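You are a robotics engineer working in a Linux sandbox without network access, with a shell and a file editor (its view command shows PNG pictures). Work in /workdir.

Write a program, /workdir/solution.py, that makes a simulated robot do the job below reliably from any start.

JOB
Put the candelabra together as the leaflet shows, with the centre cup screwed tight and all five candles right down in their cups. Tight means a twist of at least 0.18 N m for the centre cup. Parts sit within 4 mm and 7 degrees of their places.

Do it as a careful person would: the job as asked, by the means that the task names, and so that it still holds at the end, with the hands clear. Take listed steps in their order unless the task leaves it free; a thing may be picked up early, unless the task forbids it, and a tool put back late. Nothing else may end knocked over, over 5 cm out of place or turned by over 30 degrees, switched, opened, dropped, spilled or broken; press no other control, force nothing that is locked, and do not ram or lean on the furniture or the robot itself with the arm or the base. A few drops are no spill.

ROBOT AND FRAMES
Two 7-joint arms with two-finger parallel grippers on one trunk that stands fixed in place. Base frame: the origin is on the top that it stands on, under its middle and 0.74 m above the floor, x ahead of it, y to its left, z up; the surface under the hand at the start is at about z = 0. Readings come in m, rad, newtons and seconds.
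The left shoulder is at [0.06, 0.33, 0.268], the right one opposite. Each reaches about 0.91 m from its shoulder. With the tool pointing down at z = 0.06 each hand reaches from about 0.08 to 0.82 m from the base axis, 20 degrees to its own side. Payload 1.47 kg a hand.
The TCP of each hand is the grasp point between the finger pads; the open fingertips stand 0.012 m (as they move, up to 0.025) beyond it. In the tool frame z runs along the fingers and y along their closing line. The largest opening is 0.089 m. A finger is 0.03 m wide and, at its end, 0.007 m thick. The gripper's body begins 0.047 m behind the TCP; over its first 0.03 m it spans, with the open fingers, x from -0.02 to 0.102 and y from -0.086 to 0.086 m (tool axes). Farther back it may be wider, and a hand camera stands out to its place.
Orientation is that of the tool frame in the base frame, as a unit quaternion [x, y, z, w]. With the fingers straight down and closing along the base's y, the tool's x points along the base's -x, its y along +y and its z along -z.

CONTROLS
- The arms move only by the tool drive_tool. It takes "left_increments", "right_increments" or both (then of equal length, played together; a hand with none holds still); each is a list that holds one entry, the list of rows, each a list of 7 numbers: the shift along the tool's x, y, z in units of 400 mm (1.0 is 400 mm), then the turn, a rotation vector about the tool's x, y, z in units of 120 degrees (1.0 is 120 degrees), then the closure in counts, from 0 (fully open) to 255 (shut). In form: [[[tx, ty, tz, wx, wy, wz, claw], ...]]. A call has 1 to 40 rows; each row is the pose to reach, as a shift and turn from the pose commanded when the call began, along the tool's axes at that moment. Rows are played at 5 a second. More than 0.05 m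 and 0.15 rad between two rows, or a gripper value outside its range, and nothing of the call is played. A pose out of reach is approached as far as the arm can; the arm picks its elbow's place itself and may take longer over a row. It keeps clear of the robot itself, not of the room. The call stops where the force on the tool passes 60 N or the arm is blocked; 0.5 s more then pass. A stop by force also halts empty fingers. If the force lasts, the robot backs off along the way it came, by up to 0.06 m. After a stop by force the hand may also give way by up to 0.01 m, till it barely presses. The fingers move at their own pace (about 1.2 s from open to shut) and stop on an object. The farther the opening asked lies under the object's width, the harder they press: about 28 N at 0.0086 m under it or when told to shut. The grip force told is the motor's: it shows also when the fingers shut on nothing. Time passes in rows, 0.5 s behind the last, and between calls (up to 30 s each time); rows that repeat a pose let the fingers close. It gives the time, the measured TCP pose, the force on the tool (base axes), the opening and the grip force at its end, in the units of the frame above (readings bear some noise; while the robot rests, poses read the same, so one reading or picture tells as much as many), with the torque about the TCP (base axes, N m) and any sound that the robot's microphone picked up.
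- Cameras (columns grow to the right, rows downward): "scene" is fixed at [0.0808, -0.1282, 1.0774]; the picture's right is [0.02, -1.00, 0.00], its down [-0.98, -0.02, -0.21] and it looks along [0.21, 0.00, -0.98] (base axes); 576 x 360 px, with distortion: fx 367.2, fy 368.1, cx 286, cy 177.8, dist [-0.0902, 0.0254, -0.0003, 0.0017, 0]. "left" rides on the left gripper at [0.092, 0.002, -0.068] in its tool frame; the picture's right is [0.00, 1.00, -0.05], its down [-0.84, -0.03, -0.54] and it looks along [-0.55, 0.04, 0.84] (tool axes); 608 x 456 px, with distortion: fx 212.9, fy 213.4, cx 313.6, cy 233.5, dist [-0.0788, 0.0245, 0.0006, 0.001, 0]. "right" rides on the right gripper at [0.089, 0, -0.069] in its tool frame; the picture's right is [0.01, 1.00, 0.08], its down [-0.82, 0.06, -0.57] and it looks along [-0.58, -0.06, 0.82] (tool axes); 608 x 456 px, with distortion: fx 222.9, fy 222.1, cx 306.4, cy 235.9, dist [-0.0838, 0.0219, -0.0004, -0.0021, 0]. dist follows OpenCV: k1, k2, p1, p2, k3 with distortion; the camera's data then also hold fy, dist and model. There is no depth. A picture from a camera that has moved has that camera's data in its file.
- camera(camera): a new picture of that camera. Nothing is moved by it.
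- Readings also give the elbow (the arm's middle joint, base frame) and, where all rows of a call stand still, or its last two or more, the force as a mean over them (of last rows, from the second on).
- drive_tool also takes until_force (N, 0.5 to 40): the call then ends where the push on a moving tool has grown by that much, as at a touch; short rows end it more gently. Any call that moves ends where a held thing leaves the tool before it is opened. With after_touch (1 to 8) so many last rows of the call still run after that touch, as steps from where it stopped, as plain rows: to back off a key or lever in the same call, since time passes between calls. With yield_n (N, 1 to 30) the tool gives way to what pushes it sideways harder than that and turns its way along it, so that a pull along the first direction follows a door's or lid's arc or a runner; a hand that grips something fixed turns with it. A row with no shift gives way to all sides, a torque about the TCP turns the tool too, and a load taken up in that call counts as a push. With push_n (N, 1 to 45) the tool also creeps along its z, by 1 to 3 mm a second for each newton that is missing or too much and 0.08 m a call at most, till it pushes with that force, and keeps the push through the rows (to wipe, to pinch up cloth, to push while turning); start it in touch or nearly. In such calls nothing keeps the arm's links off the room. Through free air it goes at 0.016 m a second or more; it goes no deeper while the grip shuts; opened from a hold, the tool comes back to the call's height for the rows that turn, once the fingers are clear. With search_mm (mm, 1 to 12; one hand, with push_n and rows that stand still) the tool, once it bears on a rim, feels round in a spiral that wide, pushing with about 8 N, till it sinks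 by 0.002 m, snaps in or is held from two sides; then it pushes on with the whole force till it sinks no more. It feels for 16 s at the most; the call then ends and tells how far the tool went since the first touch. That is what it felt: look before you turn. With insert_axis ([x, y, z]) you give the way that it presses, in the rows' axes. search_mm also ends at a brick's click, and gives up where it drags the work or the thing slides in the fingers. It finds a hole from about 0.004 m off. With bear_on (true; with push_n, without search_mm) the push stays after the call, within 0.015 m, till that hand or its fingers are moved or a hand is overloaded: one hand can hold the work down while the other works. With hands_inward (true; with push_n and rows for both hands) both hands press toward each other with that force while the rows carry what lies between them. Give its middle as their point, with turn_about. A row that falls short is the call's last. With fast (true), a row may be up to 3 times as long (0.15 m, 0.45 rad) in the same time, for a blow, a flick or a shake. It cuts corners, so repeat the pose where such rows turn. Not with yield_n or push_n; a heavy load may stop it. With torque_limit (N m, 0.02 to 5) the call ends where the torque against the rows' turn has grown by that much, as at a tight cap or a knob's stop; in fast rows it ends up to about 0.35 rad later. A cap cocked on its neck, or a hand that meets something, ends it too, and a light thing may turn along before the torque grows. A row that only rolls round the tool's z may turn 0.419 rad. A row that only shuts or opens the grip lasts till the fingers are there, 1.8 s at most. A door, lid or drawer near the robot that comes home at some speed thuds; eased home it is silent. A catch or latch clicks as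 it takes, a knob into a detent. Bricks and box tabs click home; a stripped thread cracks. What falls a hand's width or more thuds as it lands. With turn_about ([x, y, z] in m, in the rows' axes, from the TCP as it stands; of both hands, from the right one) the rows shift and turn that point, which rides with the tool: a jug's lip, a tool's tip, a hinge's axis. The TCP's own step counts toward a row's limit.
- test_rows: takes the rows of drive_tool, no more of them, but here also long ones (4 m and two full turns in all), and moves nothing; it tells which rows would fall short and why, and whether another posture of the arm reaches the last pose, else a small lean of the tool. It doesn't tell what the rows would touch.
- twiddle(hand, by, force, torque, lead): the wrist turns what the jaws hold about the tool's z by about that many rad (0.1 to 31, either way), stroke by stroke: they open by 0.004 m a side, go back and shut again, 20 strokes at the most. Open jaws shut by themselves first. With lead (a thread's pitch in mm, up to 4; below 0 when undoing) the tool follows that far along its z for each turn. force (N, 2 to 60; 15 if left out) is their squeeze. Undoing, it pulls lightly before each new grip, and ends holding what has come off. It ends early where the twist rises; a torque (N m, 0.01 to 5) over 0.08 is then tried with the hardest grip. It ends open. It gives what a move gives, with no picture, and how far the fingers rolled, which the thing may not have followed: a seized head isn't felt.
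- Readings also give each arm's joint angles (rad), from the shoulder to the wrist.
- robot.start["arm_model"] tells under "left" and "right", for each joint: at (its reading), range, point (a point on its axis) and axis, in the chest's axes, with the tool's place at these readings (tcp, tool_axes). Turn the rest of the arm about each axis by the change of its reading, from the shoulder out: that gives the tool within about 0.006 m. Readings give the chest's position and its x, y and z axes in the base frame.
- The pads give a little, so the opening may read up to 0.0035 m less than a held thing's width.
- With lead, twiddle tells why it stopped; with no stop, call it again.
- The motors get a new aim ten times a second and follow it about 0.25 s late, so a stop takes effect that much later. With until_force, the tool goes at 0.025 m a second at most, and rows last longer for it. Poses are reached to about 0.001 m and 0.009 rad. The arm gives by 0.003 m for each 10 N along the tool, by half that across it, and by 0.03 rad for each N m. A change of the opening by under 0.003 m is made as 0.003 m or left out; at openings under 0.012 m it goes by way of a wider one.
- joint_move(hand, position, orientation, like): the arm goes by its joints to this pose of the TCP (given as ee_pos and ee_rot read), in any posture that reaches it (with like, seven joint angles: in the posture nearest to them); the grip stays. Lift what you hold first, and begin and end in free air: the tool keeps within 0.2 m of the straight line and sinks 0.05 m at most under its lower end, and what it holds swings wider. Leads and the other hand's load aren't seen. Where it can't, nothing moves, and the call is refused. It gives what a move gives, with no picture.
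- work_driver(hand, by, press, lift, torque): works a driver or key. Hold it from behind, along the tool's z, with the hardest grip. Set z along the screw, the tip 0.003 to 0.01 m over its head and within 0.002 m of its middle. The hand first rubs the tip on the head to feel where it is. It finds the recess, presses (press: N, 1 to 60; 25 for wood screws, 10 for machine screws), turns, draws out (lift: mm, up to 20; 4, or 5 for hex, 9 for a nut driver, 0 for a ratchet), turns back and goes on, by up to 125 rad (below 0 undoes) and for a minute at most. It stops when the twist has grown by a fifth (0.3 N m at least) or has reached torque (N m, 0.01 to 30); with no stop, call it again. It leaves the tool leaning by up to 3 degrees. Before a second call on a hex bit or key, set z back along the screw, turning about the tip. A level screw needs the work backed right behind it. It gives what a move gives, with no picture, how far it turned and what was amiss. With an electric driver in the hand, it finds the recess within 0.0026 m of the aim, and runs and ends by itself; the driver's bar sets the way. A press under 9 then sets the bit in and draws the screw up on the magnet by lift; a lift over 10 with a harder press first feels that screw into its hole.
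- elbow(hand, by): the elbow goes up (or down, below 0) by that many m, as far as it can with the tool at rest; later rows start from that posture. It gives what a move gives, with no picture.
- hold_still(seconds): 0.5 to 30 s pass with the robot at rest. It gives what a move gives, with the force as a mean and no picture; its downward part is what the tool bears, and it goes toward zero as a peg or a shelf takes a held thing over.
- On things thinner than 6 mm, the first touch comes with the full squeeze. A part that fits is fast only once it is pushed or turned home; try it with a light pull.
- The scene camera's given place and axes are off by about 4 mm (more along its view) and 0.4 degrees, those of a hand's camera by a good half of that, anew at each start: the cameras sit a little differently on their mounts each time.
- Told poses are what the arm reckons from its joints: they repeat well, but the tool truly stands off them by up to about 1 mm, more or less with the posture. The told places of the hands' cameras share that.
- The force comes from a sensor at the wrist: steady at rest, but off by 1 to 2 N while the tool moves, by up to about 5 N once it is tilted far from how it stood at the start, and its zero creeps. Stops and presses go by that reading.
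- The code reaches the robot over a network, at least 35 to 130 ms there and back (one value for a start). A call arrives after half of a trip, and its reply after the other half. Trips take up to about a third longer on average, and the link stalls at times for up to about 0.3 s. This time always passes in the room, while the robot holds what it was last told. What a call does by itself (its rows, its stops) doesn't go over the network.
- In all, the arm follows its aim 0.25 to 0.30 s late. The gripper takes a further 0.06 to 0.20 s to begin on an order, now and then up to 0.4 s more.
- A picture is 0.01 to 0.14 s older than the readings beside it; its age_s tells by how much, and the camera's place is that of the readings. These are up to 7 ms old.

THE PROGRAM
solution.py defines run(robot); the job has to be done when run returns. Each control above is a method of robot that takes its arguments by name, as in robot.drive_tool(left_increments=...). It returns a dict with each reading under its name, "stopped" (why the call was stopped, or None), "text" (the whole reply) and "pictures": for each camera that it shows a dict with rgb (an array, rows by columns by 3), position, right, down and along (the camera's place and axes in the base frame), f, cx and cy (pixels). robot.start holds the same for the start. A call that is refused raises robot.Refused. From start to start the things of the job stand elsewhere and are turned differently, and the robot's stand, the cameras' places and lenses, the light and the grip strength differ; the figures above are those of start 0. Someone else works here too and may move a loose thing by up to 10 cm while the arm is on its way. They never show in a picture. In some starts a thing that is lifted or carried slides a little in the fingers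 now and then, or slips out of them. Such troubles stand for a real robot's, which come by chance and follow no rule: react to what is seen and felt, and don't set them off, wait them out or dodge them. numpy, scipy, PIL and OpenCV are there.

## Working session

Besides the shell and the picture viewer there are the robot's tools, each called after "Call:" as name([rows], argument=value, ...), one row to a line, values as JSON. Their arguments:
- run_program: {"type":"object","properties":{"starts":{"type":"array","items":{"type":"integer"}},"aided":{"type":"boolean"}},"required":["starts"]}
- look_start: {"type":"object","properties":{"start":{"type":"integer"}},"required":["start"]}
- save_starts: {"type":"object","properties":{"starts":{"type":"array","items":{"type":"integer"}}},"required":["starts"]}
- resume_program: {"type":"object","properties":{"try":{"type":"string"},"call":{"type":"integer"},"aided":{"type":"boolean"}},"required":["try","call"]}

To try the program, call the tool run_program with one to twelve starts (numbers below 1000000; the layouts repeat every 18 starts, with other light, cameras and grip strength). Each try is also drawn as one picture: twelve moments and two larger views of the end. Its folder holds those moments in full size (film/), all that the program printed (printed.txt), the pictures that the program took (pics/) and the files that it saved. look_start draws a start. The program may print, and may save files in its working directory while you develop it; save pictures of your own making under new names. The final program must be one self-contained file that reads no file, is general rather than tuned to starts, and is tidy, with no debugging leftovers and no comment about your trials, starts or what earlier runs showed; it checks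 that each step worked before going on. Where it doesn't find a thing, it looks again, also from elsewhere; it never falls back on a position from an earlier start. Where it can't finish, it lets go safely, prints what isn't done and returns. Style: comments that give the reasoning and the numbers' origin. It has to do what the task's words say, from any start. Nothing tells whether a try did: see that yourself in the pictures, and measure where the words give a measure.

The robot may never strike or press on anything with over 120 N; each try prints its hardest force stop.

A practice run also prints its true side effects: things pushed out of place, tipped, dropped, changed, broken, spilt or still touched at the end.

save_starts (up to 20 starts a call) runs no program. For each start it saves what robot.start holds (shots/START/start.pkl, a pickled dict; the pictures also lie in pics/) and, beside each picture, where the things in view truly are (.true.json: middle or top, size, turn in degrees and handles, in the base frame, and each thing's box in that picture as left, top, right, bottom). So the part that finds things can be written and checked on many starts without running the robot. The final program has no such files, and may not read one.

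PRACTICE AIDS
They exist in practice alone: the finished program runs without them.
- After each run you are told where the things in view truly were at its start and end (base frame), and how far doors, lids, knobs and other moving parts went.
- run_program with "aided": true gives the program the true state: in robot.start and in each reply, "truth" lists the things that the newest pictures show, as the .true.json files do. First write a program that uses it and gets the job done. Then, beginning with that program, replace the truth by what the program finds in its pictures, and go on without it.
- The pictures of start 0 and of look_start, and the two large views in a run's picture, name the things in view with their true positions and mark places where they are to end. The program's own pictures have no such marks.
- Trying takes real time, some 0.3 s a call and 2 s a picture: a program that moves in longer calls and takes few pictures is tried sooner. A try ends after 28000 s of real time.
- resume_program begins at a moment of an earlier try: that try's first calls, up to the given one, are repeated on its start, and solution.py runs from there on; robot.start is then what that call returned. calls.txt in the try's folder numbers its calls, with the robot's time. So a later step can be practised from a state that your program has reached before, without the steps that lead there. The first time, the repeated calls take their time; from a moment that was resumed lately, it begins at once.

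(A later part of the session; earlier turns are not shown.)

```bash
cd /workdir && cat src/p6_handle.py
```

```text
# ---------------------------------------------------------------------------
# Handling the parts
# ---------------------------------------------------------------------------

PLAY = 0.02  # the jaws open that much wider than the part
HOVER = 0.06  # the hand takes a last look from that far off
BARRED = 9.0  # the cost of what can't be done
STOPOVER = 0.6  # the cost of setting a part down on its way, where a hand can take it afresh
# Let go like this, a pan falls the right way up, and a branch, which tips at 151 degrees, onto its side.
ON_EDGE = {PAN: turn(X, 77 * DEG), LONG: turn(X, 140 * DEG), SHORT: turn(X, 140 * DEG)}
# Lifted by a socket, a branch would pry the jaws open. Raised no more than this, its far end stays on the table.
DRAGGED = shift(0.012 * Z)


class Grasp:
    """A hold across a round stretch of a part, with the tool at a slant to that stretch's axis, the frame's z."""

    def __init__(self, slant, sides, frame, width, floor, bite=6 * MM):
        tool, ahead = turn(Y, slant) @ DOWN, -1 if slant > 0 else 1
        corner = carry(tool, np.array([ahead * 0.015, 0, fingertip(width)]))  # the lowest one of the pads
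        # The nearer the slant is to 45 degrees, the more that corner alone touches the part, so it goes on the axis.
        past = np.clip(-bite / np.tan(1.99 * abs(slant) + 1e-6), -0.015, 0.015)
        self.tool, self.width = frame @ shift((ahead * past, 0, floor) - corner) @ tool, width
        self.slant = abs(slant)
        self.spins = turn(Z, np.arange(sides) * 2 * np.pi / sides)  # the part offers this hold from so many sides


def grasps(shape, sides, *holds):
    """The holds at all slants at which the hand's body and camera stay clear of the part."""
    slants = np.array([0, 12, -12, 22, -22, 32, -32, 41, -41, 52, 62, -62, 90, -90]) * DEG
    return [grasp for grasp in (Grasp(slant, sides, *hold) for hold in holds for slant in slants)
            if box_gap(carry(inv(grasp.tool), shape.cloud), hand_boxes(grasp.width)[6:]).min() > 3 * MM]


# Each hold gives its frame, its width, and the height in that frame down to which the fingers reach: just clear of the
# table, of a collar or bow, or of the candles next door.
GRASPS = {LONG: grasps(LONG, 2, (UPRIGHT, 0.032, 0.003), (INVERTED, 0.032, -0.016)),
          SHORT: grasps(SHORT, 2, (UPRIGHT, 0.032, 0.003), (INVERTED, 0.032, -0.016)),
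          BEAD: grasps(BEAD, 16, (UPRIGHT, 0.037, 0.003)),
          PAN: grasps(PAN, 16, (UPRIGHT, 0.055, 0.002), (INVERTED, 0.055, -0.009, 2 * MM)),  # its rim is only 6 mm high
          CUP: grasps(CUP, 16, (UPRIGHT, 0.0285, 0.028), (INVERTED, 0.034, -0.028)),
          CANDLE: grasps(CANDLE, 16, (UPRIGHT, 0.021, 0.058), (INVERTED, 0.021, -0.04))}


def socket_grasps(shape, rolls):
    arm, floor = {LONG: (0.115, 0.022), SHORT: (0.085, 0.029)}[shape]
    return grasps(shape, 1, *((shift(x * X) @ turn(Z, roll * DEG), 0.028, floor) for x, roll in lattice((-arm, arm), rolls)))


# With the jaws closing along a branch, a fallen one can be rolled back up.
BY_SOCKET = {shape: socket_grasps(shape, (-90, 90)) for shape in BRANCHES}
BRACES = [grasp for grasp in socket_grasps(LONG, range(0, 360, 30)) if 20 * DEG < grasp.slant < 70 * DEG]
COLLAR = Grasp(0, 16, UPRIGHT, 0.034, 0.0155)  # where the pads have most leverage on the centre cup
POKES = [Grasp(slant * DEG, 12, UPRIGHT, 0, 0.003) for slant in (0, 20, -20, 40, -30)]  # shut fingers, to push with

# The start and the goal are poses of the part, turned about its axis to suit the hand.
# It is either fitted to its seat, or carried or dragged to a spot on the table.
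Move = collections.namedtuple("Move", "cost arm grasp start goal kind", defaults=[None] * 5)


class Seat:
    """Where a part belongs on another, and how far above that place it comes free."""

    def __init__(self, part, base, offset, depth):
        self.part, self.base, self.offset, self.depth = part, base, offset, depth

    @property
    def pose(self):
        return self.base.pose @ self.offset

    @property
    def aligned(self):
        """Its pose, turned about the upright as the part now is."""
        return self.pose @ turn(Z, heading((inv(self.pose) @ self.part.pose)[:3, 0]))

    @property
    def grips(self):
        """Whether the part is a candle stuck in its socket: pulling at it would lift the whole stand."""
        return self.part.shape is CANDLE and norm(place(self.part.pose) - place(self.pose)) < self.depth - 5 * MM


class Handler(Lookout):
    """Chooses hand and grasp, picks parts up and sets them down."""

    def __init__(self, robot):
        super().__init__(robot)
        self.mishaps = 0  # in the present step

    def tools(self, grasp, poses):
        """Tool poses that hold a part at these poses, raised if the fingers would graze the table."""
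        tools = poses @ grasp.tool
        lowest = carry(tools, lattice((-0.016, 0.016), (-grasp.width / 2, grasp.width / 2), [fingertip(grasp.width)]))
        return shift((self.table.level + 0.002 - lowest[..., 2].min(-1)).clip(0, None)[..., None] * Z) @ tools

    def beside(self, seat):
        """The obstacles for a hand at a seat: all but the post or socket itself."""
        points = self.obstacles([seat.part])
        return points[norm((points - place(seat.pose))[:, :2]) > 0.021]

    def efforts(self, arm, grasp, poses, points):
        """For each pose of a part: the least cost of holding it there, and that pose turned about its axis to suit."""
        spun_poses = poses[:, None] @ grasp.spins
        tools = self.tools(grasp, spun_poses.reshape(-1, 4, 4))
        # The jaws come from above, and close as level as the part's sides allow.
        cost = BARRED * ((abs(tools[:, 2, 1]) > np.pi / len(grasp.spins)) | (tools[:, 2, 2] > -0.4))
        for way in (0 * Z, -HOVER * tools[:, :3, 2], 2 * HOVER * Z):
            left = cost < TOO_RISKY
            if left.any():
                risk = self.judge(arm, grasp.width + PLAY, points, alone=True)
                cost[left] = np.maximum(cost[left], risk((shift(way) @ tools)[left]))
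        cost += np.where(cost < TOO_RISKY, cost ** 3, BARRED)  # a near miss is worse than a stopover
        # Of equally safe grasps, take a plain one near the hand, at an easy distance from the shoulder.
        cost += 0.35 * min(grasp.slant, 0.6) + 0.1 * arm.miss(tools) + abs(tools[:, 2, 1])
        cost += 0.3 * abs(norm((place(tools) - arm.shoulder)[:, :2]) - 0.4)
        cost += sum(0.4 * pinch(apart(tool, tools), 0.06) for tool in arm.tried)  # so that another gets its turn
        cost = cost.reshape(len(poses), -1)
        return cost.min(1), spun_poses[np.arange(len(poses)), cost.argmin(1)]

    def least_efforts(self, thing, poses, onward=lambda arm, grasp: 0):
        """For each pose of a thing, the least cost of taking it there and going on with that hand and grasp."""
        points, least = self.obstacles([thing]), np.full(len(poses), BARRED)
        for arm, grasp in itertools.product(self.arms, GRASPS[thing.shape]):
            if onward(arm, grasp) < BARRED:
                least = np.minimum(least, self.efforts(arm, grasp, poses, points)[0] + onward(arm, grasp))
        return least

    def takings(self, thing, choice=GRASPS):
        """The ways to take a thing from where it is, the cheapest first."""
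        points, moves = self.obstacles([thing]), []
        for arm, grasp in itertools.product(self.arms, choice[thing.shape]):
            (cost,), (start,) = self.efforts(arm, grasp, thing.pose[None], points)
            moves.append(Move(cost, arm, grasp, start))
        return sorted(moves, key=lambda move: move.cost)

    def access(self, thing):
        return self.takings(thing)[0].cost

    def fitting(self, seat, arm, grasp):
        """The cost of putting a part on its seat with that hand and grasp, and its pose there."""
        # The cup has to be spun about the tool's axis. For the rest, a slight slant adds to the arms' reach;
        # but a slanted arm gives way sideways as it presses, so the second step, 22 degrees, costs more than a stopover.
        if grasp.slant > 25 * DEG * (seat.part.shape is not CUP):
            return BARRED, None
        (cost,), (pose,) = self.efforts(arm, grasp, seat.pose[None], self.beside(seat))
        return cost + 7 * grasp.slant ** 2, pose

    def reach(self, seat):
        return min(self.fitting(seat, arm, grasp)[0] for arm in self.arms for grasp in GRASPS[seat.part.shape])

    def room(self, thing, poses):
        """How far a thing would be from all else at these poses, seen from above."""
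        outlines = carry(poses, thing.shape.cloud[::7])[..., :2]
        return cKDTree(self.obstacles([thing])[:, :2]).query(outlines, distance_upper_bound=0.1)[0].min(1)

    def spots(self, thing, rest):
        """Poses at which a part could be set down: away from the branches, close by, and best where both hands reach."""
        shape = thing.shape
        yaws = np.arange(0, 360, 45) if rest is not UPRIGHT else np.arange(0, 180, 22.5 if shape in BRANCHES else 180)
        points = lattice(np.arange(0.1, 0.7, 0.04), span(0.68, 0.04), [0])
        points = points[(self.table.inset(points) > 0.12) & (norm((points - self.foot.middle)[:, :2]) > 0.19)]
        poses = shift(points)[:, None] @ rested(shape, turn(Z, yaws * DEG) @ rest @ shift(-shape.middle), self.table.level)
        poses, points = poses.reshape(-1, 4, 4), points.repeat(len(yaws), 0)
        room = self.room(thing, poses) - 0.025 * (rest is not UPRIGHT)  # what lies needs more, to roll or topple
        cost = norm(points - 0.3 * X) + 0.3 * norm((points - thing.middle)[:, :2]) - 2 * room.clip(0, 0.06) + (room < 0.025)
        return poses[np.argsort(cost)[:np.clip((room > 0.025).sum(), 1, 16 * len(yaws))]]

    def plan(self, seat, aside):
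        """The next move of a part toward its seat, if there is any; with aside, one that leaves it on the table.

        The goals come in stages: 0 is the seat, 1 upright on the table, 2 on its side there, 3 upside down.
        """
        part, shape, points = seat.part, seat.part.shape, self.obstacles([seat.part])
        if self.reach(seat) >= BARRED:
            raise NoWay(f"neither hand reaches the place of the {shape.name}")

        @cache
        def goals(stage):
            """Their poses on the table, and the cost that remains after each."""
            poses = self.spots(part, (UPRIGHT, ON_EDGE.get(shape, LYING), INVERTED)[stage - 1])
            if stage == 2 and shape in BRANCHES:  # from there it is dragged upright
                return poses, STOPOVER
            return poses, self.least_efforts(part, poses, lambda arm, grasp: delivery(stage - 1, arm, grasp)[0]) + STOPOVER

        @cache
        def delivery(stage, arm, grasp):
            """The cost to the end and the best goal, once the part is held that way."""
            if stage == 0:
                return self.fitting(seat, arm, grasp)
            poses, remains = goals(stage)
            costs, poses = self.efforts(arm, grasp, poses, points)
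            return (costs + remains).min(), poses[(costs + remains).argmin()]

        best = Move(BARRED)
        for stage, move in itertools.product(range(aside, 4 if part.pose[2, 2] < -0.5 else 3), self.takings(part)):
            if move.cost + stage * (STOPOVER + 0.4) < best.cost:  # a stopover's two further grasps cost 0.4 at least
                onward, goal = delivery(stage, move.arm, move.grasp)
                if move.cost + onward < best.cost:
                    best = move._replace(cost=move.cost + onward, goal=goal, kind="carry" if stage else "fit")
        # A standing branch is dragged only if further looks have shown no more room round its hub.
        if not best.arm and shape in BRANCHES and (self.mishaps > 1 or not upright(part)):
            return self.plan_drag(part)
        return best

    def plan_drag(self, branch):
        """A move that stands a branch up by a socket and draws it to where its hub can be had."""
        shape, points, steps = branch.shape, self.obstacles([branch]), lattice(span(0.06, 0.03), span(0.06, 0.03), [0])
        goals = rested(shape, shift(branch.middle + steps) @ turn(Z, heading(branch.pose[:3, 0])), self.table.level)
        remains = self.least_efforts(branch, goals).clip(None, 2) + 5 * norm(steps) + 3 * pinch(self.room(branch, goals), 0.015)
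        # It tips over at about 40 degrees, so from 25 it rocks down onto its feet.
        roll = np.arcsin(branch.pose[2, 1].clip(-1, 1)).clip(-25 * DEG, 25 * DEG)
        goals, best = rested(shape, goals @ turn(X, roll), self.table.level), Move(BARRED)
        for move in self.takings(branch, BY_SOCKET):
            if move.cost + remains.min() < best.cost:
                costs = self.efforts(move.arm, move.grasp, goals, points)[0] + remains
                way = straight(branch.pose, goals[costs.argmin()], ROW_SHIFT)
                cost = costs.min() + self.efforts(move.arm, move.grasp, DRAGGED @ way, points)[0].max(initial=move.cost)
                if cost < best.cost:
                    best = move._replace(cost=cost, goal=way[-1], kind="drag")
        return best

    def take(self, thing, move):
        """Shut the fingers on a thing, after a last look at it."""
        arm, grasp, shape, thing.pose = move.arm, move.grasp, thing.shape, move.start
        arm.tried.append(self.tools(grasp, move.start))
        arm.open_to(grasp.width + PLAY)
        for _ in range(3):
            self.travel(arm, self.tools(grasp, thing.pose) @ shift(-HOVER * Z))
            before, swing = thing.pose, 0 if round_from_above(thing) else 0.01 / shape.radius
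            if track([thing], [arm.look()], self.things, 0.015, swing) < SEEN[shape]:
                thing.pose = before
                raise Trouble(f"the {shape.name} is not where it was")
            if norm(carry(before, shape.cloud) - thing.cloud).max() < 6 * MM:
                break
        tool = self.tools(grasp, thing.pose)
        if arm.feel(tool, 5) and arm.miss(tool) < 0.015:  # a fingertip on a neighbour's rim may get past with less play
            arm.move(arm.aim @ shift(-4 * MM * Z))
            arm.open_to(grasp.width + PLAY / 3)
            arm.feel(tool, 5, step=1.5 * MM)
        if arm.miss(tool) > 3 * MM:
            raise Trouble(f"the {arm.name} hand met something on its way to the {shape.name}")
        arm.open_to(0)
        # The pads give, so the opening may read up to 3.5 mm under the part's width.
        if not -5 * MM < arm.opening - grasp.width < 3 * MM:
            raise Trouble(f"the {shape.name} is not between the fingers as it should be")
        arm.held, arm.grasp, arm.grip, arm.width = thing, grasp, inv(arm.pose) @ thing.pose, arm.opening
        arm.grip[1, 3] -= carry(arm.grip @ grasp.tool, 0.02 * Z)[1]  # the jaws centre it

    def pick(self, thing, move):
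        """Take a thing and lift it. If a branch or the other arm's shoulder overhangs it, draw it out from under that."""
        arm = move.arm
        self.take(thing, move)
        risk, low = self.judge(arm, arm.opening, self.obstacles([thing])), shift(0.035 * Z) @ arm.aim
        steps = np.vstack([0 * X, *spun([0.04 * X, 0.08 * X], Z, 12)])
        ways = [shift(np.r_[np.linspace(0, step, 4), np.linspace(step, step + 0.12 * Z, 7)]) @ low for step in steps]
        costs = np.array([risk(way).max() for way in ways]) + 6 * norm(steps)
        fair = (index for index in np.argsort(costs) if costs[index] < 1 and arm.reaches(ways[index]))
        step = steps[next(fair, costs.argmin())]
        corners = [low, shift(step) @ low] if step.any() else []
        arm.move(*corners, shift(step + HOVER * Z) @ arm.aim)
        arm.tried.append(self.tools(move.grasp, move.goal))

    def drag(self, branch, move):
        arm = move.arm
        self.take(branch, move)
        tool, arm.held = move.goal @ inv(arm.grip), None  # after a mishap it is to be let go, not carried off
        arm.move(DRAGGED @ arm.aim)
        arm.feel(DRAGGED @ tool, 12)
        arm.feel(inv(DRAGGED) @ arm.aim, 3, step=1.5 * MM)
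        self.let_go(arm)
        branch.pose = move.goal

    def nudge(self, part):
        """Shift a part that no grasp gets at by 40 mm toward more room: from behind, or a pan by its hole."""
        ways, options = spun(X, Z, 12)[:, 0], []
        goals = shift(0.04 * ways) @ part.pose
        remains = self.least_efforts(part, goals).clip(None, 3) + 3 * pinch(self.room(part, goals), 0.08)
        along, across = ((part.cloud - part.middle) @ axes.T for axes in (ways, np.cross(Z, ways)))
        behind = (along * (abs(across) < 0.015)).min(0)[:, None] - 0.03  # leaves the fingers some 12 mm off it
        starts = [(behind * ways, self.obstacles())] + [(0 * ways, self.obstacles([part]))] * (part.shape is PAN)
        for arm, poke, (offsets, points) in itertools.product(self.arms, POKES, starts):
            costs, spots = self.efforts(arm, poke, shift(np.r_[part.middle[:2], part.cloud[:, 2].min()] + offsets), points)
            tools, risk = self.tools(poke, spots), self.judge(arm, 0, self.obstacles([part]), alone=True)
            risks = np.max([risk(shift(0.052 * ways) @ tools @ shift(back * Z)) for back in (0, -HOVER)], 0)
            options += zip(costs + risks + BARRED * (risks > 1) + remains, itertools.repeat(arm), tools, ways)
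        cost, arm, tool, way = min(options, key=lambda option: option[0])
        if cost > BARRED:
            raise NoWay(f"neither hand gets at the {part.shape.name}")
        arm.tried.append(tool)
        arm.open_to(0)
        if arm.opening > 3 * MM:
            raise Trouble(f"something is between the fingers of the {arm.name} hand")
        self.travel(arm, tool @ shift(-HOVER * Z))
        arm.feel(tool, 4)
        if arm.miss(tool) < 0.01:
            arm.feel(shift(0.052 * way) @ arm.aim, 6)
            arm.move(shift(-4 * MM * way) @ arm.aim)
        arm.feel(arm.aim @ shift(-HOVER * Z), 12)
        part.pose = shift(0.04 * way) @ part.pose

    def sight_held(self, arm, view):
        """Measure how the part sits between the pads, where it may have slid or swivelled. Tells whether it is seen."""
        tool, thing = view.tool, Thing(arm.held.shape, view.tool @ arm.grip)
        pads, swivel = tool @ shift(0.015 * Z), 3 * DEG * (thing.shape in BRANCHES)
        x, z, pitch, yaw = lattice(span(6 * MM, 1.5 * MM), np.arange(-3, 13, 1.5) * MM, span(8 * DEG, 4 * DEG),
                                   span(2 * swivel, 2 * DEG)).T
        motions = pads @ shift(np.c_[x, 0 * x, z]) @ turn(Y, pitch) @ turn(Z, yaw) @ inv(pads)
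        slid = Thing(thing.shape, motions[agreement([thing], [view], motions, blur=1.5).argmax()] @ thing.pose)
        refine([thing], [view], [MM, MM, 0, DEG, 2 * DEG, swivel], frame=pads)
        refine([slid], [view], [MM, MM, MM, DEG, 2 * DEG, swivel], frame=pads)
        # One picture tells depth poorly, so a slide counts only if it fits clearly better.
        if agreement([slid], [view])[0] > agreement([thing], [view])[0] + 0.04:
            thing = slid
        if agreement([thing], [view])[0] < SEEN[thing.shape] / 2:
            return False
        arm.grip = inv(tool) @ thing.pose
        return True

    def let_go(self, arm):
        arm.held = None
        arm.open_to(arm.opening + PLAY)
        arm.move(arm.aim @ shift(-0.07 * Z))

    def set_down(self, arm, goal):
        thing = arm.held
        self.travel(arm, shift(0.04 * Z) @ goal @ inv(arm.grip))
        self.sight_held(arm, arm.look())
        tool = goal @ inv(arm.grip)
        arm.move(shift(0.02 * Z) @ tool)
        arm.feel(shift(-3 * MM * Z) @ tool, 3, step=1.5 * MM)
        self.let_go(arm)
        thing.pose = goal

    def put_away(self, arm):
        """Set the held part down on any free spot; if there is no way to one, gently on what is below it."""
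        thing = arm.held
        for rest in (UPRIGHT, LYING):
            costs, goals = self.efforts(arm, arm.grasp, self.spots(thing, rest), self.obstacles([thing]))
            for index in np.argsort(costs)[:min(4, (costs < BARRED).sum())]:
                with contextlib.suppress(NoWay):
                    self.set_down(arm, goals[index])
                    return
        arm.feel(rested(thing.shape, thing.pose, self.table.level - 3 * MM) @ inv(arm.grip), 3)
        self.let_go(arm)

    def free_hands(self):
        """Back the hands out of whatever they are at, and set down what they hold."""
        for arm in self.arms:
            low = place(arm.pose)[2] < 0.28
            if low and not arm.held and arm.claw == 255:
                arm.open_to(arm.opening + PLAY)
            if low:
                arm.feel(shift(HOVER * Z) @ arm.aim if arm.held else arm.aim @ shift(-HOVER * Z), 12)
            if arm.held:
                self.put_away(arm)
```

```bash
cd /workdir && sed -n 1,140p runs/047_start406/printed.txt | cut -c1-200 | grep -v "^\* track\|look " | sed -e 's/F \[[^]]*\] M \[[^]]*\]//' | head -120
```

```text
* ==== advance long branch after call 310 [snap 0]
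* ==== advance bead after call 310 [snap 1]
* ==== advance short branch after call 310 [snap 2]
* ==== advance centre cup after call 310 [snap 3]
* ==== advance drip pan after call 310 [snap 4]
* ==== advance drip pan after call 310 [snap 5]
* ==== advance drip pan after call 310 [snap 6]
* ==== advance drip pan after call 310 [snap 7]
* ==== advance candle after call 310 [snap 8]
* plan #8 candle right slant -0 cost 0.65 from [0.14 0.11 0.  ]/0 to [0.47 0.15 0.11]/0 fit (3.0s)
    [311] open_to<take<pick r [ 290.2 -330.2  339.8] e [ 0.1 -0.2 -0.2] yaw 88.3 lean 0.3  op 41.2 q [-0.  -0.9  0.   2.4  0.   1.6  1.6] t 753.2  
    [312] travel<park<make_room l [289.9 330.5 480.3] e [-0.2  0.5  0.3] yaw -88.1 lean 0.2  op 74.0 q [-0.  -0.7  0.   1.9  0.   1.9  1.6] t 757.1  
    [313] travel<take<pick r [ 335.1 -103.   266.7] e [ 0.1  0.7 -0.4] yaw 179.1 lean 0.2  op 41.2 q [ 0.7 -0.4  0.   2.3  0.   1.2  0.7] t 759.0  
    [314] travel<take<pick r [142.6 109.2 144.3] e [-0.4 -0.3  0.2] yaw -89.9 lean 0.3  op 41.2 q [ 1.2  0.   0.2  2.3 -0.   0.9 -0.2] t 760.9  
    [316] feel<take<pick r [142.6 110.1  83.9] e [-0.  -0.1 -0.2] yaw -90.0 lean 0.3  op 41.2 q [ 1.3  0.2  0.   2.3 -0.   0.7 -0.2] t 764.8  
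    [317] open_to<take<pick r [142.6 110.6  84.3] e [-0.   0.4  0.2] yaw -90.0 lean 0.0  op 20.8 q [ 1.3  0.2  0.   2.3 -0.   0.7 -0.2] t 766.4  
    [319] move<pick<advance r [142.5 110.  144. ] e [-0.1 -0.2 -0.1] yaw -90.0 lean 0.0  op 20.8 q [ 1.3  0.   0.1  2.3 -0.   0.8 -0.2] t 768.6  
    [320] travel<park<make_room l [275.6 408.8 479.9] e [-0.6  0.1 -0.1] yaw -68.2 lean 0.1  op 74.0 q [-0.4 -0.7  0.   1.9  0.   1.9  1.6] t 770.0  
  TROUBLE the right arm refused a move: it found no way there; nothing moved [snap 9]
  TROUBLE the right arm refused a move: it found no way there; nothing moved [snap 10]
  TROUBLE no way to the place of the candle [snap 11]
* ==== recover candle after call 320 [snap 12]
    [321] feel<free_hands<recover r [142.4 110.1 158.7] e [0. 0. 0.] yaw -90.0 lean 0.0  op 20.8 q [ 1.3  0.   0.1  2.2  0.   0.9 -0.2] t 774.2  
    [322] travel<park<make_room l [289.8 329.  480.8] e [-0.3 -1.   0.8] yaw -88.5 lean 0.2  op 74.0 q [-0.  -0.7  0.   1.9  0.   1.9  1.6] t 776.2  
    [323] travel<set_down<put_away r [142.4 109.4 170.1] e [-0.  -0.7  0.1] yaw -90.0 lean 0.0  op 20.8 q [ 1.3 -0.   0.1  2.2  0.   0.9 -0.2] t 777.1  
    [324] travel<set_down<put_away r [339.6  -0.5 169.9] e [ 0.  -0.5 -0.1] yaw -0.0 lean 0.3  op 20.8 q [ 1.1 -0.1 -0.2  2.3 -0.   0.9 -2.3] t 780.2  
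    [325] travel<set_down<put_away r [339.4   0.  119.9] e [-0.2  0.  -0.4] yaw 0.0 lean 0.2  op 20.8 q [ 1.   0.  -0.2  2.3  0.   0.8 -2.3] t 781.2  
* sight_held candle agree 0.83 moved [-1.3 -0.2 -0. ] [-0.1 -0.5 -0. ] err [ 1.2 -1.3  1. ] tilt 0.7/0 (0.1s)
    [327] move<set_down<put_away r [338.4  -0.3 100. ] e [-0.2 -0.6 -0.3] yaw 0.0 lean 0.4  op 20.8 q [ 1.   0.1 -0.2  2.4  0.   0.7 -2.3] t 782.6  
    [328] feel<set_down<put_away r [338.6   0.1  80.3] e [ 0.  -0.2  3. ] yaw 0.0 lean 0.4  op 20.8 q [ 1.   0.1 -0.2  2.4  0.   0.7 -2.3] t 786.4 STOP stopped 
    [329] open_to<let_go<set_down r [338.6   0.2  80.2] e [ 0.  -0.1 -0.1] yaw 0.0 lean 0.4  op 41.6 q [ 1.   0.1 -0.2  2.4  0.   0.7 -2.3] t 787.8  
    [330] move<let_go<set_down r [339.3   0.2 150.2] e [ 0.1 -0.2 -0.1] yaw 0.0 lean 0.4  op 41.6 q [ 1.  -0.  -0.2  2.3  0.   0.9 -2.3] t 789.4  
    [331] travel<park<make_room r [ 360.8 -221.1  340.1] e [-0.  -0.5  0.1] yaw -160.1 lean 0.2  op 41.6 q [ 0.3 -0.5  0.   2.2  0.   1.5 -0. ] t 793.0  
    [332] travel<look_at<<genexpr> l [433.9 191.8 330.4] e [ 0.3 -0.4  0.3] yaw 179.9 lean 0.1  op 74.0 q [ 0.3 -0.3  0.   2.   0.   1.4  0.4] t 795.2  
    [333] open_to<look_at<<genexpr> l [433.8 192.  330.4] e [ 0.2 -0.2  0.3] yaw 180.0 lean 0.1  op 88.8 q [ 0.3 -0.3  0.   2.   0.   1.4  0.4] t 796.6  
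    [335] travel<look_at<<genexpr> l [303.1 196.4 330.1] e [-0.4 -0.3  0. ] yaw -0.2 lean 0.3  op 88.8 q [ 0.5 -0.7  0.   2.3  0.   1.5 -2.6] t 801.1  
    [337] travel<park<make_room l [358.1 307.5 336.8] e [0.5 0.2 0.5] yaw 145.7 lean 0.2  op 88.8 q [ 0.1 -0.6 -0.   2.3  0.   1.5 -0.5] t 805.6  
    [338] travel<park<make_room l [360.8 439.5 340.5] e [-0.   0.1  0.5] yaw -68.1 lean 0.1  op 88.8 q [-0.4 -0.5  0.   2.2  0.   1.5  1.6] t 808.8  
    [339] travel<look_at<<genexpr> r [426.8   1.3 311.5] e [-0.5  0.1  0.2] yaw -179.8 lean 0.2  op 41.6 q [ 0.7  0.1  0.1  1.7 -0.   1.3  0.7] t 810.5  
    [340] open_to<look_at<<genexpr> r [427.1   0.7 311.1] e [-0.2 -0.5 -0.2] yaw -179.8 lean 0.1  op 88.8 q [ 0.7  0.   0.1  1.7 -0.   1.3  0.7] t 812.3  
    [342] travel<look_at<<genexpr> r [339.2  87.6 311.8] e [0.4 0.3 0.5] yaw -90.0 lean 0.1  op 88.8 q [ 0.9  0.1  0.   1.7 -0.   1.4 -0.6] t 815.0  
    [344] travel<look_at<<genexpr> r [252.3  -1.  311.7] e [-0.4  0.2  0.4] yaw -0.1 lean 0.4  op 88.8 q [ 1.  -0.3  0.   2.1  0.   1.3 -2.1] t 817.8  
    [346] travel<look_at<<genexpr> r [300.4 -40.7 311.8] e [-0.1  0.   0.1] yaw -135.3 lean 0.3  op 88.8 q [ 0.8 -0.4  0.1  2.2  0.   1.3  0.1] t 821.4  
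    [347] travel<look_at<<genexpr> r [341.4 -87.2 311.7] e [0.2 0.1 0.4] yaw 89.8 lean 0.1  op 88.8 q [ 0.7 -0.4  0.   2.2  0.   1.3  2.3] t 824.7  
* candidates candle [0.77, 0.18, 0.17, 0.17, 0.15, 0.15, 0.11, 0.05] (6.0s)
    [349] travel<look_at<<genexpr> r [332.    0.9 162.2] e [-0.3 -0.3 -0.2] yaw -179.8 lean 0.2  op 88.8 q [ 0.9 -0.1  0.   2.3  0.   0.9  0.9] t 834.1  
    [351] travel<look_at<<genexpr> r [340.1  -5.1 162.3] e [ 0.3  0.4 -0.1] yaw -59.9 lean 0.0  op 88.8 q [ 0.9 -0.1 -0.   2.3 -0.   0.9 -1.2] t 837.8  
    [353] travel<park<make_room r [ 400.2 -174.5  338.1] e [0.3 0.1 0.3] yaw -119.7 lean 0.1  op 88.8 q [ 0.4 -0.4 -0.   2.1 -0.   1.4 -0.6] t 840.7  
    [354] travel<park<make_room r [ 290.  -330.   479.8] e [-0.1  0.  -0.2] yaw 179.9 lean 0.3  op 88.8 q [ 0.  -0.7  0.   1.9 -0.   1.9  0. ] t 842.1  
    [355] travel<look_at<<genexpr> l [434.4 229.  258.9] e [-0.1 -0.5  0.4] yaw 175.6 lean 0.0  op 88.8 q [ 0.2 -0.3  0.   2.3  0.   1.2  0.2] t 844.6  
    [356] travel<look_at<<genexpr> l [334.5  -0.7 163.9] e [-0.7 -0.4  0.3] yaw 59.7 lean 0.3  op 88.8 q [ 0.7 -0.   0.1  2.3  0.   0.9 -1.2] t 846.9  
* identify candle 0.76 err [-0.4 -1.   1.8] tilt 0.3/0 (7.4s)
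* find candle err [-0.4 -1.   1.8] tilt 0.3/0 (13.8s)
* ==== advance candle after call 357 [snap 13]
* plan #8 candle left slant -0 cost 0.06 from [ 0.34 -0.   -0.  ]/0 to [0.47 0.15 0.11]/0 fit (2.8s)
    [358] open_to<take<pick l [334.8  -0.3 163.9] e [-0.4  0.   0.3] yaw 59.9 lean 0.1  op 40.8 q [ 0.7 -0.1  0.1  2.3  0.   0.9 -1.2] t 857.3  
    [359] travel<take<pick l [337.9   0.3 140.4] e [-0.6 -0.2 -0.2] yaw 109.7 lean 0.2  op 40.8 q [ 0.7 -0.   0.2  2.3  0.   0.8 -0.4] t 859.1  
    [361] feel<take<pick l [338.4   0.3  80.8] e [-0.3 -0.1  0.2] yaw 109.6 lean 0.2  op 40.8 q [ 0.7  0.1  0.2  2.4 -0.   0.6 -0.3] t 862.8  
    [362] open_to<take<pick l [338.5   0.2  80.9] e [-0.2 -0.2  0.3] yaw 109.6 lean 0.2  op 20.8 q [ 0.7  0.1  0.2  2.4 -0.   0.6 -0.3] t 864.4  
    [364] move<pick<advance l [338.2   0.4 141.4] e [-0.5  0.   0.8] yaw 109.6 lean 0.2  op 20.8 q [ 0.7 -0.   0.2  2.3  0.   0.8 -0.4] t 866.3  
    [365] travel<sight_seat<insert l [493.9 124.3 262.2] e [0.1 0.  0.1] yaw 42.6 lean 0.2  op 20.8 q [ 0.5  0.  -0.   1.9 -0.   1.2 -2. ] t 868.9  
    [367] travel<sight_seat<insert l [452.4 169.  262.2] e [-0.7  0.7  0.1] yaw 42.7 lean 0.1  op 20.8 q [ 0.4 -0.2 -0.1  2.1 -0.   1.2 -2. ] t 870.0  
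* sight_held candle agree 0.83 moved [-1.  -0.1 -0. ] [ 0.1 -0.6 -0. ] err [1.3 0.6 1.1] tilt 0.6/0 (0.1s)
    [369] travel<insert<advance l [472.3 145.1 237.9] e [ 0.2 -0.4  0.3] yaw 42.7 lean 0.4  op 20.8 q [ 0.5 -0.1 -0.   2.1  0.   1.1 -2. ] t 872.2  
    [370] feel<lower<insert l [472.3 145.6 212.8] e [0. 0. 0.] yaw 42.7 lean 0.4  op 20.8 q [ 0.5 -0.  -0.   2.1  0.   1.1 -2. ] t 876.4 STOP stopped in row 18 
    [371] press<lower<insert l [472.5 145.6 197.7] e [0. 0. 0.] yaw 42.6 lean 0.1  op 20.8 q [ 0.4 -0.  -0.   2.2 -0.   1.  -2. ] t 881.8  
    [372] press<lower<insert l [472.4 145.5 197.7] e [-0.1 -0.1  0. ] yaw 42.6 lean 0.1  op 20.8 q [ 0.4 -0.   0.   2.2  0.   1.  -2. ] t 887.2  
    [373] press<lower<insert l [472.1 145.5 197.7] e [-0.3  0.   0. ] yaw 42.3 lean 0.2  op 20.8 q [ 0.4 -0.   0.   2.2  0.   1.  -2. ] t 889.4  
* lower candle True calls 4 off(tool) [-0.1  0.  -0.1] (0.0s)
    [374] open_to<let_go<advance l [472.  145.4 197.6] e [-0.1 -0.1 -0.1] yaw 42.3 lean 0.6  op 41.6 q [ 0.4 -0.   0.   2.2  0.   1.  -2. ] t 890.8  
    [375] move<let_go<advance l [472.2 145.9 267.6] e [-0.1  0.5 -0.1] yaw 42.3 lean 0.5  op 41.6 q [ 0.4 -0.1  0.   2.   0.   1.2 -2. ] t 892.4  
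* gauge candle rise 1.2 agree 0.79 err [ 0.6 -0.5  1.3] tilt 0.1/0 (0.5s)
* ==== advance candle after call 376 [snap 14]
* plan #9 candle right slant -12 cost 0.91 from [0.13 0.18 0.  ]/0 to [0.26 0.24 0.11]/0 fit (2.3s)
    [377] open_to<take<pick r [ 290.2 -329.6  479.6] e [ 0.1  0.4 -0.4] yaw 179.9 lean 0.2  op 40.8 q [ 0.  -0.7  0.   1.9 -0.   1.9  0. ] t 897.3  
    [378] travel<park<make_room l [275.9 408.5 340.2] e [-0.3 -0.2  0.2] yaw 108.4 lean 0.3  op 41.6 q [-0.3 -0.9 -0.   2.4  0.   1.6 -1.6] t 899.3  
    [379] travel<take<pick r [364.1 -49.4 341. ] e [-0.3  0.8 -1.1] yaw 172.5 lean 7.6  op 40.8 q [ 0.6 -0.2  0.   2.   0.1  1.4  0.8] t 901.0  
    [380] travel<take<pick r [143.8 168.3 145.8] e [ 0.5 -0.8  0.4] yaw 157.7 lean 11.9  op 40.8 q [1.3 0.2 0.  2.1 0.3 0.9 1.6] t 903.4  
    [382] feel<take<pick r [133.1 174.4  86.7] e [ 0.2 -0.   0. ] yaw 157.9 lean 11.9  op 40.8 q [1.3 0.3 0.1 2.1 0.3 0.7 1.5] t 907.2  
    [383] open_to<take<pick r [133.3 174.5  87. ] e [0.4 0.1 0.3] yaw 157.5 lean 11.9  op 20.8 q [1.3 0.3 0.1 2.1 0.3 0.7 1.5] t 909.5  
    [384] REACHES False [0. 0. 0.]
    [385] REACHES True [0.04 0.   0.  ]
    [386] move<pick<advance r [173.1 174.3 147.1] e [ 0.2 -0.1  0.4] yaw 157.5 lean 11.9  op 20.8 q [1.2 0.2 0.  2.  0.3 0.9 1.5] t 912.8  
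    [387] travel<park<make_room l [235.9 477.7 339.8] e [-0.4 -0.1 -0.2] yaw -139.9 lean 0.1  op 41.6 q [-0.7 -0.9  0.   2.4  0.   1.6 -0. ] t 915.6  
    [388] travel<sight_seat<insert r [173.1 174.5 291. ] e [-0.   0.2  1. ] yaw 157.4 lean 12.1  op 20.8 q [1.2 0.1 0.1 1.7 0.2 1.3 1.6] t 917.0  
    [389] travel<sight_seat<insert r [228.7 196.5 286.8] e [ 0.1  0.2 -0.2] yaw -80.5 lean 6.1  op 20.8 q [ 1.2  0.2  0.1  1.7  0.   1.2 -0.5] t 920.1  
    [390] travel<sight_seat<insert r [281.1 218.2 290.8] e [-0.2  0.2  0.8] yaw 42.4 lean 12.0  op 20.8 q [ 1.2  0.2  0.1  1.6 -0.1  1.1 -2.6] t 923.2  
    [391] travel<sight_seat<insert r [281.8 218.2 264.7] e [0.5 0.2 0. ] yaw 42.4 lean 12.0  op 20.8 q [ 1.2  0.2  0.1  1.7 -0.1  1.  -2.6] t 924.1  
    [393] travel<sight_seat<insert r [241.8 262.1 264.8] e [ 1.  -0.2  0.1] yaw 42.3 lean 12.0  op 20.8 q [ 1.2  0.4  0.1  1.5 -0.2  1.1 -2.5] t 925.3  
* sight_held candle agree 0.80 moved [-0.6  0.6  0.1] [-0.4 -1.4  0. ] err [ 1.3 -0.   1.2] tilt 1.5/0 (0.1s)
    [395] travel<insert<advance r [259.9 238.7 239.6] e [-0.6 -0.4 -0. ] yaw 42.5 lean 10.6  op 20.8 q [ 1.2  0.3  0.1  1.6 -0.1  1.  -2.5] t 927.7  
    [396] feel<lower<insert r [261.  239.9 216.6] e [0. 0. 0.] yaw 42.4 lean 10.9  op 20.8 q [ 1.2  0.3  0.1  1.7 -0.2  1.  -2.5] t 932.0 STOP stopped in row 19 (r
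    [397] press<lower<insert r [261.3 240.3 200.1] e [0. 0. 0.] yaw 42.9 lean 10.8  op 20.8 q [ 1.1  0.4  0.2  1.7 -0.2  0.9 -2.5] t 937.4  
    [398] press<lower<insert r [261.1 240.4 200.1] e [-0.2  0.1  0. ] yaw 42.8 lean 10.9  op 20.8 q [ 1.1  0.4  0.2  1.7 -0.2  0.9 -2.5] t 942.8  
    [399] press<lower<insert r [261.1 240.  200.1] e [ 0.  -0.4  0. ] yaw 42.7 lean 10.9  op 20.8 q [ 1.1  0.4  0.2  1.7 -0.2  0.9 -2.5] t 945.0  
* lower candle True calls 4 off(tool) [-1.1  0.2 -0.3] (0.0s)
    [400] open_to<let_go<advance r [260.4 239.4 199.5] e [-0.7 -0.6 -0.6] yaw 42.8 lean 10.7  op 41.6 q [ 1.1  0.4  0.2  1.7 -0.2  0.9 -2.5] t 946.5  
    [401] move<let_go<advance r [250.5 230.2 268.1] e [-0.8 -0.9 -0.7] yaw 42.8 lean 10.7  op 41.6 q [ 1.   0.3  0.3  1.6 -0.2  1.1 -2.5] t 948.1  
* gauge candle rise -0.4 agree 0.78 err [ 0.8 -0.5  1.3] tilt 0.4/0 (0.5s)
* ==== advance candle after call 402 [snap 15]
* plan #10 candle right slant 41 cost 1.41 from [0.08 0.14 0.  ]/0 to [ 0.34  0.   -0.  ]/0 carry (7.0s)
    [403] open_to<take<pick r [250.7 230.3 267.9] e [-0.6 -0.8 -0.9] yaw 42.8 lean 10.7  op 41.6 q [ 1.   0.3  0.3  1.6 -0.2  1.1 -2.5] t 956.7  
    [404] travel<take<pick r [127.1 137.8 133.4] e [ 0.1 -0.2  0.4] yaw 0.1 lean 40.9  op 41.6 q [ 1.1  0.3  0.   2.   0.7  1.3 -2.3] t 958.6  
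    [406] feel<take<pick r [ 90.5 138.5  87.7] e [ 0.2  0.2 -0.1] yaw 0.1 lean 41.2  op 41.6 q [ 1.2  0.4  0.1  2.   0.7  1.1 -2.4] t 962.4  
    [407] open_to<take<pick r [ 90.6 138.3  87.2] e [ 0.3  0.  -0.6] yaw 0.1 lean 41.2  op 20.8 q [ 1.2  0.4  0.1  2.   0.7  1.1 -2.4] t 963.9  
    [408] REACHES False [0. 0. 0.]
    [409] REACHES True [0.03 0.02 0.  ]
    [410] move<pick<relocate r [124.8 158.  148. ] e [-0.1 -0.3  0.2] yaw 0.0 lean 41.1  op 20.8 q [ 1.1  0.4  0.1  1.9  0.7  1.3 -2.3] t 967.1  
    [411] travel<park<make_room l [276.  407.7 340. ] e [-0.2 -1.   0. ] yaw -160.0 lean 0.2  op 41.6 q [-0.3 -0.9 -0.   2.4 -0.   1.6  0. ] t 968.5  
    [412] travel<set_down<relocate r [124.3 157.5 230. ] e [-0.5 -0.5  0. ] yaw 0.0 lean 41.1  op 20.8 q [ 1.1  0.3  0.1  1.8  0.6  1.4 -2.2] t 969.6  
    [413] travel<set_down<relocate r [343.6  -4.2 230. ] e [-1.   0.4  0. ] yaw -45.1 lean 41.1  op 20.8 q [ 0.7 -0.  -0.2  2.1  0.7  1.3 -2.1] t 971.8  
```

```bash
cd /workdir && cat src/p7_job.py
```

```text
# ---------------------------------------------------------------------------
# The job
# ---------------------------------------------------------------------------

SEATED = 2.5 * MM  # a part no higher than this is down; the job allows 4 mm
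THREAD = 5.3 * MM  # the centre cup drops onto its stud till this much is left to screw
# Twists in N m. The job asks for 0.18, and the wrist reads to about 0.03.
TIGHT, TIGHTEST = 0.21, 0.26


class Job(Handler):
    def __init__(self, robot):
        super().__init__(robot)
        self.seats, self.tight = [], False

    def lay_out(self):
        """The seats in the leaflet's order. Candles go from low to high; of like parts, those by the foot go first."""
        nearest = sorted(self.things, key=lambda thing: norm(thing.middle - self.foot.middle))
        (long,), (short,), pans, (bead,), candles, (cup,) = ([t for t in nearest if t.shape is shape] for shape in KIT)
        stack = ((long, 0.095, 0), (bead, 0.111, 0), (short, 0.133, np.pi / 2), (cup, 0.149, 0))
        seats = [Seat(part, self.foot, shift(z * Z) @ turn(Z, yaw), STUD_TOP - z) for part, z, yaw in stack]
        sockets = [(long, -0.115), (long, 0.115), (short, -0.085), (short, 0.085)]
        for parts, z in ((pans, 0.0178), (candles, 0.022)):
            seats += [Seat(part, base, shift([x, 0, z]), 0.042 - z) for part, (base, x) in zip(parts, sockets)]
        return seats + [Seat(candles[4], cup, shift(0.026 * Z), 0.02)]

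    def rehearse(self):
        """For each seat, once all the earlier ones are filled: the cost of getting its part, of reaching it, and its pose."""
        before, results = [seat.part.pose for seat in self.seats], []
        for seat in self.seats:
            results.append((self.access(seat.part), self.reach(seat), seat.pose))
            seat.part.pose = seat.pose
        for seat, pose in zip(self.seats, before):
            seat.part.pose = pose
        return results

    def prepare(self):
        """Find everything, choose the way of the long branch, stand up what lies and move what it would overhang."""
        self.take_stock()
        self.seats, options = self.lay_out(), []
        for _ in range(2):
            self.foot.pose = self.foot.pose @ turn(Z, np.pi / 2)
            results = self.rehearse()
            # A part that would be hemmed in can be moved beforehand, which caps its cost.
            options.append((sum(min(access, 1) + reach for access, reach, _ in results), results, self.foot.pose))
        _, results, self.foot.pose = min(options, key=lambda option: option[0])
        for seat, (access, _, pose) in zip(self.seats, results):
            if not upright(seat.part) or access > self.access(seat.part) + 0.4:
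                self.persist(self.set_aside, Seat(seat.part, self.foot, inv(self.foot.pose) @ pose, seat.depth))

    def persist(self, step, seat):
        """Repeat a step till it reports success, and look things over after each mishap."""
        self.mishaps, trouble = 0, None
        for arm in self.arms:
            arm.tried = []
        for _ in range(20):
            try:
                if trouble:
                    self.recover(seat)
                trouble = None
                if step(seat):
                    return
            except Trouble as mishap:
                self.mishaps, trouble = self.mishaps + 1, mishap
        raise Hopeless(str(trouble or f"no progress with the {seat.part.shape.name}"))

    def recover(self, seat):
        """Empty the hands, and see where the stand and the part are now."""
        part = seat.part
        self.free_hands()
        self.regain_stand()
        if part in self.built:
            return
        last = part.pose
        if norm((part.middle - place(seat.pose))[:2]) < 0.04 and self.gauge(seat, self.circle_seat(seat)) is not None:
            return
        part.pose = rested(part.shape, last, self.table.level)
        part.pose = self.find_again(part)

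    def relocate(self, part, move):
        if move.kind == "carry":
            self.pick(part, move)
            self.set_down(move.arm, move.goal)
        elif move.kind == "drag":
            self.drag(part, move)
        elif self.mishaps > 1 and not (part.shape is CANDLE and upright(part)):
            self.nudge(part)
        else:  # further looks may show more room round it
            raise NoWay(f"neither hand gets at the {part.shape.name}")
        if move.kind != "carry" or not upright(part):  # it may trail behind, roll or topple
            part.pose = self.find_again(part)

    def set_aside(self, seat):
        self.relocate(seat.part, self.plan(seat, aside=True))
        return upright(seat.part)

    def advance(self, seat):
        """Bring a part one move nearer to its seat. Tells whether it sits there."""
        part = seat.part
        if part in self.built:
            return True
        move = self.plan(seat, aside=False)
        arm = move.arm
        if seat.grips and arm:
            self.take(part, move)
            home = seat.aligned @ inv(arm.grip)
            arm.move(shift(place(part.pose) - place(seat.pose)) @ home)  # if it is cocked, this sets it straight
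            down = self.lower(arm, seat, home)
        elif move.kind == "fit":
            self.pick(part, move)
            down = self.insert(arm, seat, inv(seat.pose) @ move.goal)
        else:
            self.relocate(part, move)
            return False
        if part.shape is CUP:
            self.run_down(arm)
        self.let_go(arm)
        if down:
            self.gauge(seat, [arm.look()])
        if part not in self.built:
            raise Trouble(f"the {part.shape.name} does not sit in its place")
        return True

    def circle_seat(self, seat):
        return self.circle(carry(seat.pose, seat.part.shape.high[2] * Z), [0.2] * 3)

    def gauge(self, seat, views):
        """How far above its seat a part is seen, or None if it isn't there. If it is down, it counts as built in."""
        part = seat.part
        if not self.sight_stand(views):
            raise Trouble("the stand is not where it was")
        guess = Thing(part.shape, seat.aligned)
        others = [thing for thing in self.things if thing is not part]
        # One picture can't tell a candle's lean from its height. A branch has play on the square post.
        sway = span(6 * DEG * (part.shape is CANDLE and len(views) > 1), 1.5 * DEG)
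        trials = lattice(np.arange(-3 * MM, seat.depth + 4 * MM, MM), sway, sway,
                         span(6 * DEG * (part.shape in BRANCHES), 0.75 * DEG))
        motions = shift(trials[:, :1] * Z) @ about(carry(seat.pose, 0.01 * Z), turn(trials[:, 1:]))
        guess.pose = motions[agreement([guess], views, motions, others, blur=0.8).argmax()] @ guess.pose
        lean = DEG * (part.shape is CANDLE)  # a candle has that much play in its socket
        refine([guess], views, [0.1 * MM, 0.1 * MM, MM, lean, lean, 0], others, frame=seat.pose @ shift(0.01 * Z), reaches=(3, 2, 1.5))
        self.built = [thing for thing in self.built if thing is not part]
        if agreement([guess], views, others=others)[0] < 0.25:
            return None
        part.pose, rise = guess.pose, (place(guess.pose) - place(seat.pose))[2]
        if rise < SEATED:
            part.pose = shift(place(seat.pose) - place(part.pose)) @ part.pose
            self.built.append(part)
        return rise

    def sight_seat(self, arm, seat, above):
        """With the part in the hand, measure both it and its seat in the same pictures, so that their errors cancel."""
        part, views = arm.held, []
        for side in (-0.03, 0.03):  # from straight above, the part would hide its seat
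            with contextlib.suppress(NoWay):
                self.travel(arm, above @ shift(side * Y))
                views.append(arm.look())
        if not views:
            raise NoWay(f"no way to the place of the {part.shape.name}")
        if not self.sight_held(arm, views[-1]):
            raise Trouble(f"the {part.shape.name} hangs askew in the {arm.name} hand")
        for view in views:
            view.load = Thing(part.shape, view.tool @ arm.grip)
        self.things.remove(part)
        there = self.sight_stand(views)
        self.things.append(part)
        if not there:
            raise Trouble("the stand is not where it was")
        copies, mouth = [copy.copy(thing) for thing in self.built], carry(seat.pose, seat.depth * Z)
        refine(copies, [view.near(mouth, 0.025) for view in views], [MM, MM, MM, 0, 0, 0], reaches=(3, 2, 1.5))
        return shift(place(copies[0].pose) - place(self.built[0].pose)) @ seat.pose

    def insert(self, arm, seat, spin):
        """Put the held part on its seat. Tells whether it got down; only a candle is left where it sticks."""
        for swivel in (0, 5 * DEG, -5 * DEG):  # the post may face a little otherwise than it seemed
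            above = shift((seat.depth + 0.045) * Z) @ seat.pose @ spin @ arm.grasp.tool
            target = self.sight_seat(arm, seat, above) @ spin @ turn(Z, swivel)
            home = target @ inv(arm.grip)
            self.travel(arm, shift((seat.depth + 0.02) * Z) @ home)
            down = self.lower(arm, seat, shift(THREAD * (seat.part.shape is CUP) * Z) @ home)
            if down or seat.grips:
                return down
            arm.move(shift((place(above) - place(arm.pose))[2] * Z) @ arm.pose)
        raise Trouble(f"the {seat.part.shape.name} does not go on")

    def lower(self, arm, seat, home):
        """Lower the held part onto its seat, feeling round wherever it rests on a rim. Tells whether it got down."""
        def rise():
            return (place(arm.pose) - place(home))[2]

        # From about 13 N on a branch's end the stand would tip. Wringing gets a tight candle in with less.
        pushes, wring = ((8, 8, 10, 10, 12, 12, 14, 16), 24 * DEG) if seat.part.shape is CANDLE else ((5, 7, 9, 11, 13), 0)
        arm.feel(shift(-4 * MM * Z) @ home, 3, step=1.5 * MM)
        for push in pushes:
            before = rise()
            if before < SEATED and not seat.grips:
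                break
            arm.press(push, 4.8 if wring else 3, wring)
            stalled = rise() > before - 1.5 * MM
            if stalled and rise() < SEATED:
                break
            if stalled and not seat.grips:
                arm.press(min(push, 8), 0.4, search_mm=3)
        down = rise() < SEATED
        if wring:
            arm.press(1, 1.6)  # takes the strain off the arm
        return down

    def run_down(self, arm):
        """Spin the cup down its thread with a light grip."""
        arm.held = None
        arm.open_to(arm.width + 0.01)
        arm.move(plumb(arm, place(self.foot.pose) * (1, 1, 0) + place(arm.pose) * Z))
        # The stud is an M8, of 1.25 mm pitch, and takes a good four turns.
        for _ in range(4):
            if arm.note(self.robot.twiddle(hand=arm.name, by=4 * np.pi, force=15, lead=1.25, torque=0.08)):
                return
        raise Trouble("the centre cup turns without end")

    def brace(self, arm):
        """Take hold of the stand by an outer socket, with the other hand at its middle."""
        branch = self.seats[0].part
        tools = branch.pose @ np.array([grasp.tool for grasp in BRACES])
        arm.open_to(BRACES[0].width + PLAY)
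        risk = self.judge(arm, arm.opening, self.obstacles([branch]))
        risks = np.maximum(risk(tools), risk(tools @ shift(-HOVER * Z)))
        # Of equally safe holds, take one with the wrist far from the other hand's, and not one that has failed.
        costs = risks - norm(place(tools @ shift(-0.2 * Z)) - carry(self.other(arm).pose, -0.2 * Z))
        for _ in range(6):
            index = (costs + sum(0.4 * pinch(apart(tool, tools), 0.15) for tool in arm.tried) + BARRED * (risks > 0.7)).argmin()
            arm.tried.append(tools[index])
            with contextlib.suppress(NoWay):
                self.travel(arm, tools[index] @ shift(-HOVER * Z), yielding=True)
                if arm.feel(tools[index], 5):
                    raise Trouble(f"the {arm.name} hand met something on its way to the {branch.shape.name}")
                return arm.open_to(0)
        raise NoWay("no hand can hold the stand")

    def tighten(self, seat):
        """Twist the cup and read the torque at the wrist. The other hand holds the stand, which would turn on the cloth."""
        (_, pose), arm = min(((self.fitting(seat, arm, COLLAR), arm) for arm in self.arms), key=lambda option: option[0][0])
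        tool = pose @ COLLAR.tool
        arm.tried.append(tool)
        arm.open_to(COLLAR.width + 0.012)
        self.travel(arm, shift(HOVER * Z) @ tool)
        if arm.feel(tool, 5):
            raise Trouble("the hand met something beside the centre cup")
        self.brace(self.other(arm))
        arm.move(tool @ turn(Z, -18 * DEG))  # the room was checked for the middle of the stroke
        idle, twists = arm.read("moment")[2], [0, 0]
        arm.open_to(0)
        for _ in range(12):
            arm.move(arm.aim @ turn(Z, 3 * DEG))  # adds some 0.02 N m
            twists.append(arm.read("moment")[2] - idle)
            self.tight |= bool(np.mean(twists[-3:]) > TIGHT)
            if np.mean(twists[-3:]) > TIGHTEST:
                break
        self.let_go(arm)
        self.let_go(self.other(arm))
        if not self.sight_stand([arm.look()]):
            self.regain_stand()
        if not self.tight:
            raise Trouble("the centre cup does not get tight")
        return True

    def inspect(self):
        """Look the candles over once more; the rest is locked by them and by the cup. What seems amiss gets a closer look."""
        views = self.circle(carry(self.foot.pose, 0.2 * Z), [0.25] * 3)
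        for seat in self.seats:
            if seat.part.shape is CANDLE:
                self.gauge(seat, views)
            if seat.part not in self.built:
                self.gauge(seat, self.circle_seat(seat))

    def work(self):
        self.prepare()
        for _ in range(3):
            for seat in self.seats:
                self.persist(self.advance, seat)
                if seat.part.shape is CUP and not self.tight:
                    self.persist(self.tighten, seat)
            self.inspect()
            if not self.undone():
                return

    def undone(self):
        loose = [f"a {seat.part.shape.name} is not in its place" for seat in self.seats if seat.part not in self.built]
        return (loose if self.seats else ["nothing is put together"]) + ["the centre cup is not tight"] * (not self.tight)

    def withdraw(self):
        """Leave the hands empty and well clear of the work."""
        with contextlib.suppress(Trouble):
            self.free_hands()
        for arm in self.arms if self.built else ():
            with contextlib.suppress(Trouble):
                self.park(arm, np.array([(*thing.middle, thing.shape.radius) for thing in self.built]))


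def run(robot):
    job = Job(robot)
    try:
        job.work()
    except (Trouble, Hopeless) as trouble:
        print("Stopped:", trouble)
    job.withdraw()
    print("Not done: " + "; ".join(job.undone()) if job.undone() else "The candelabra is put together.")
```

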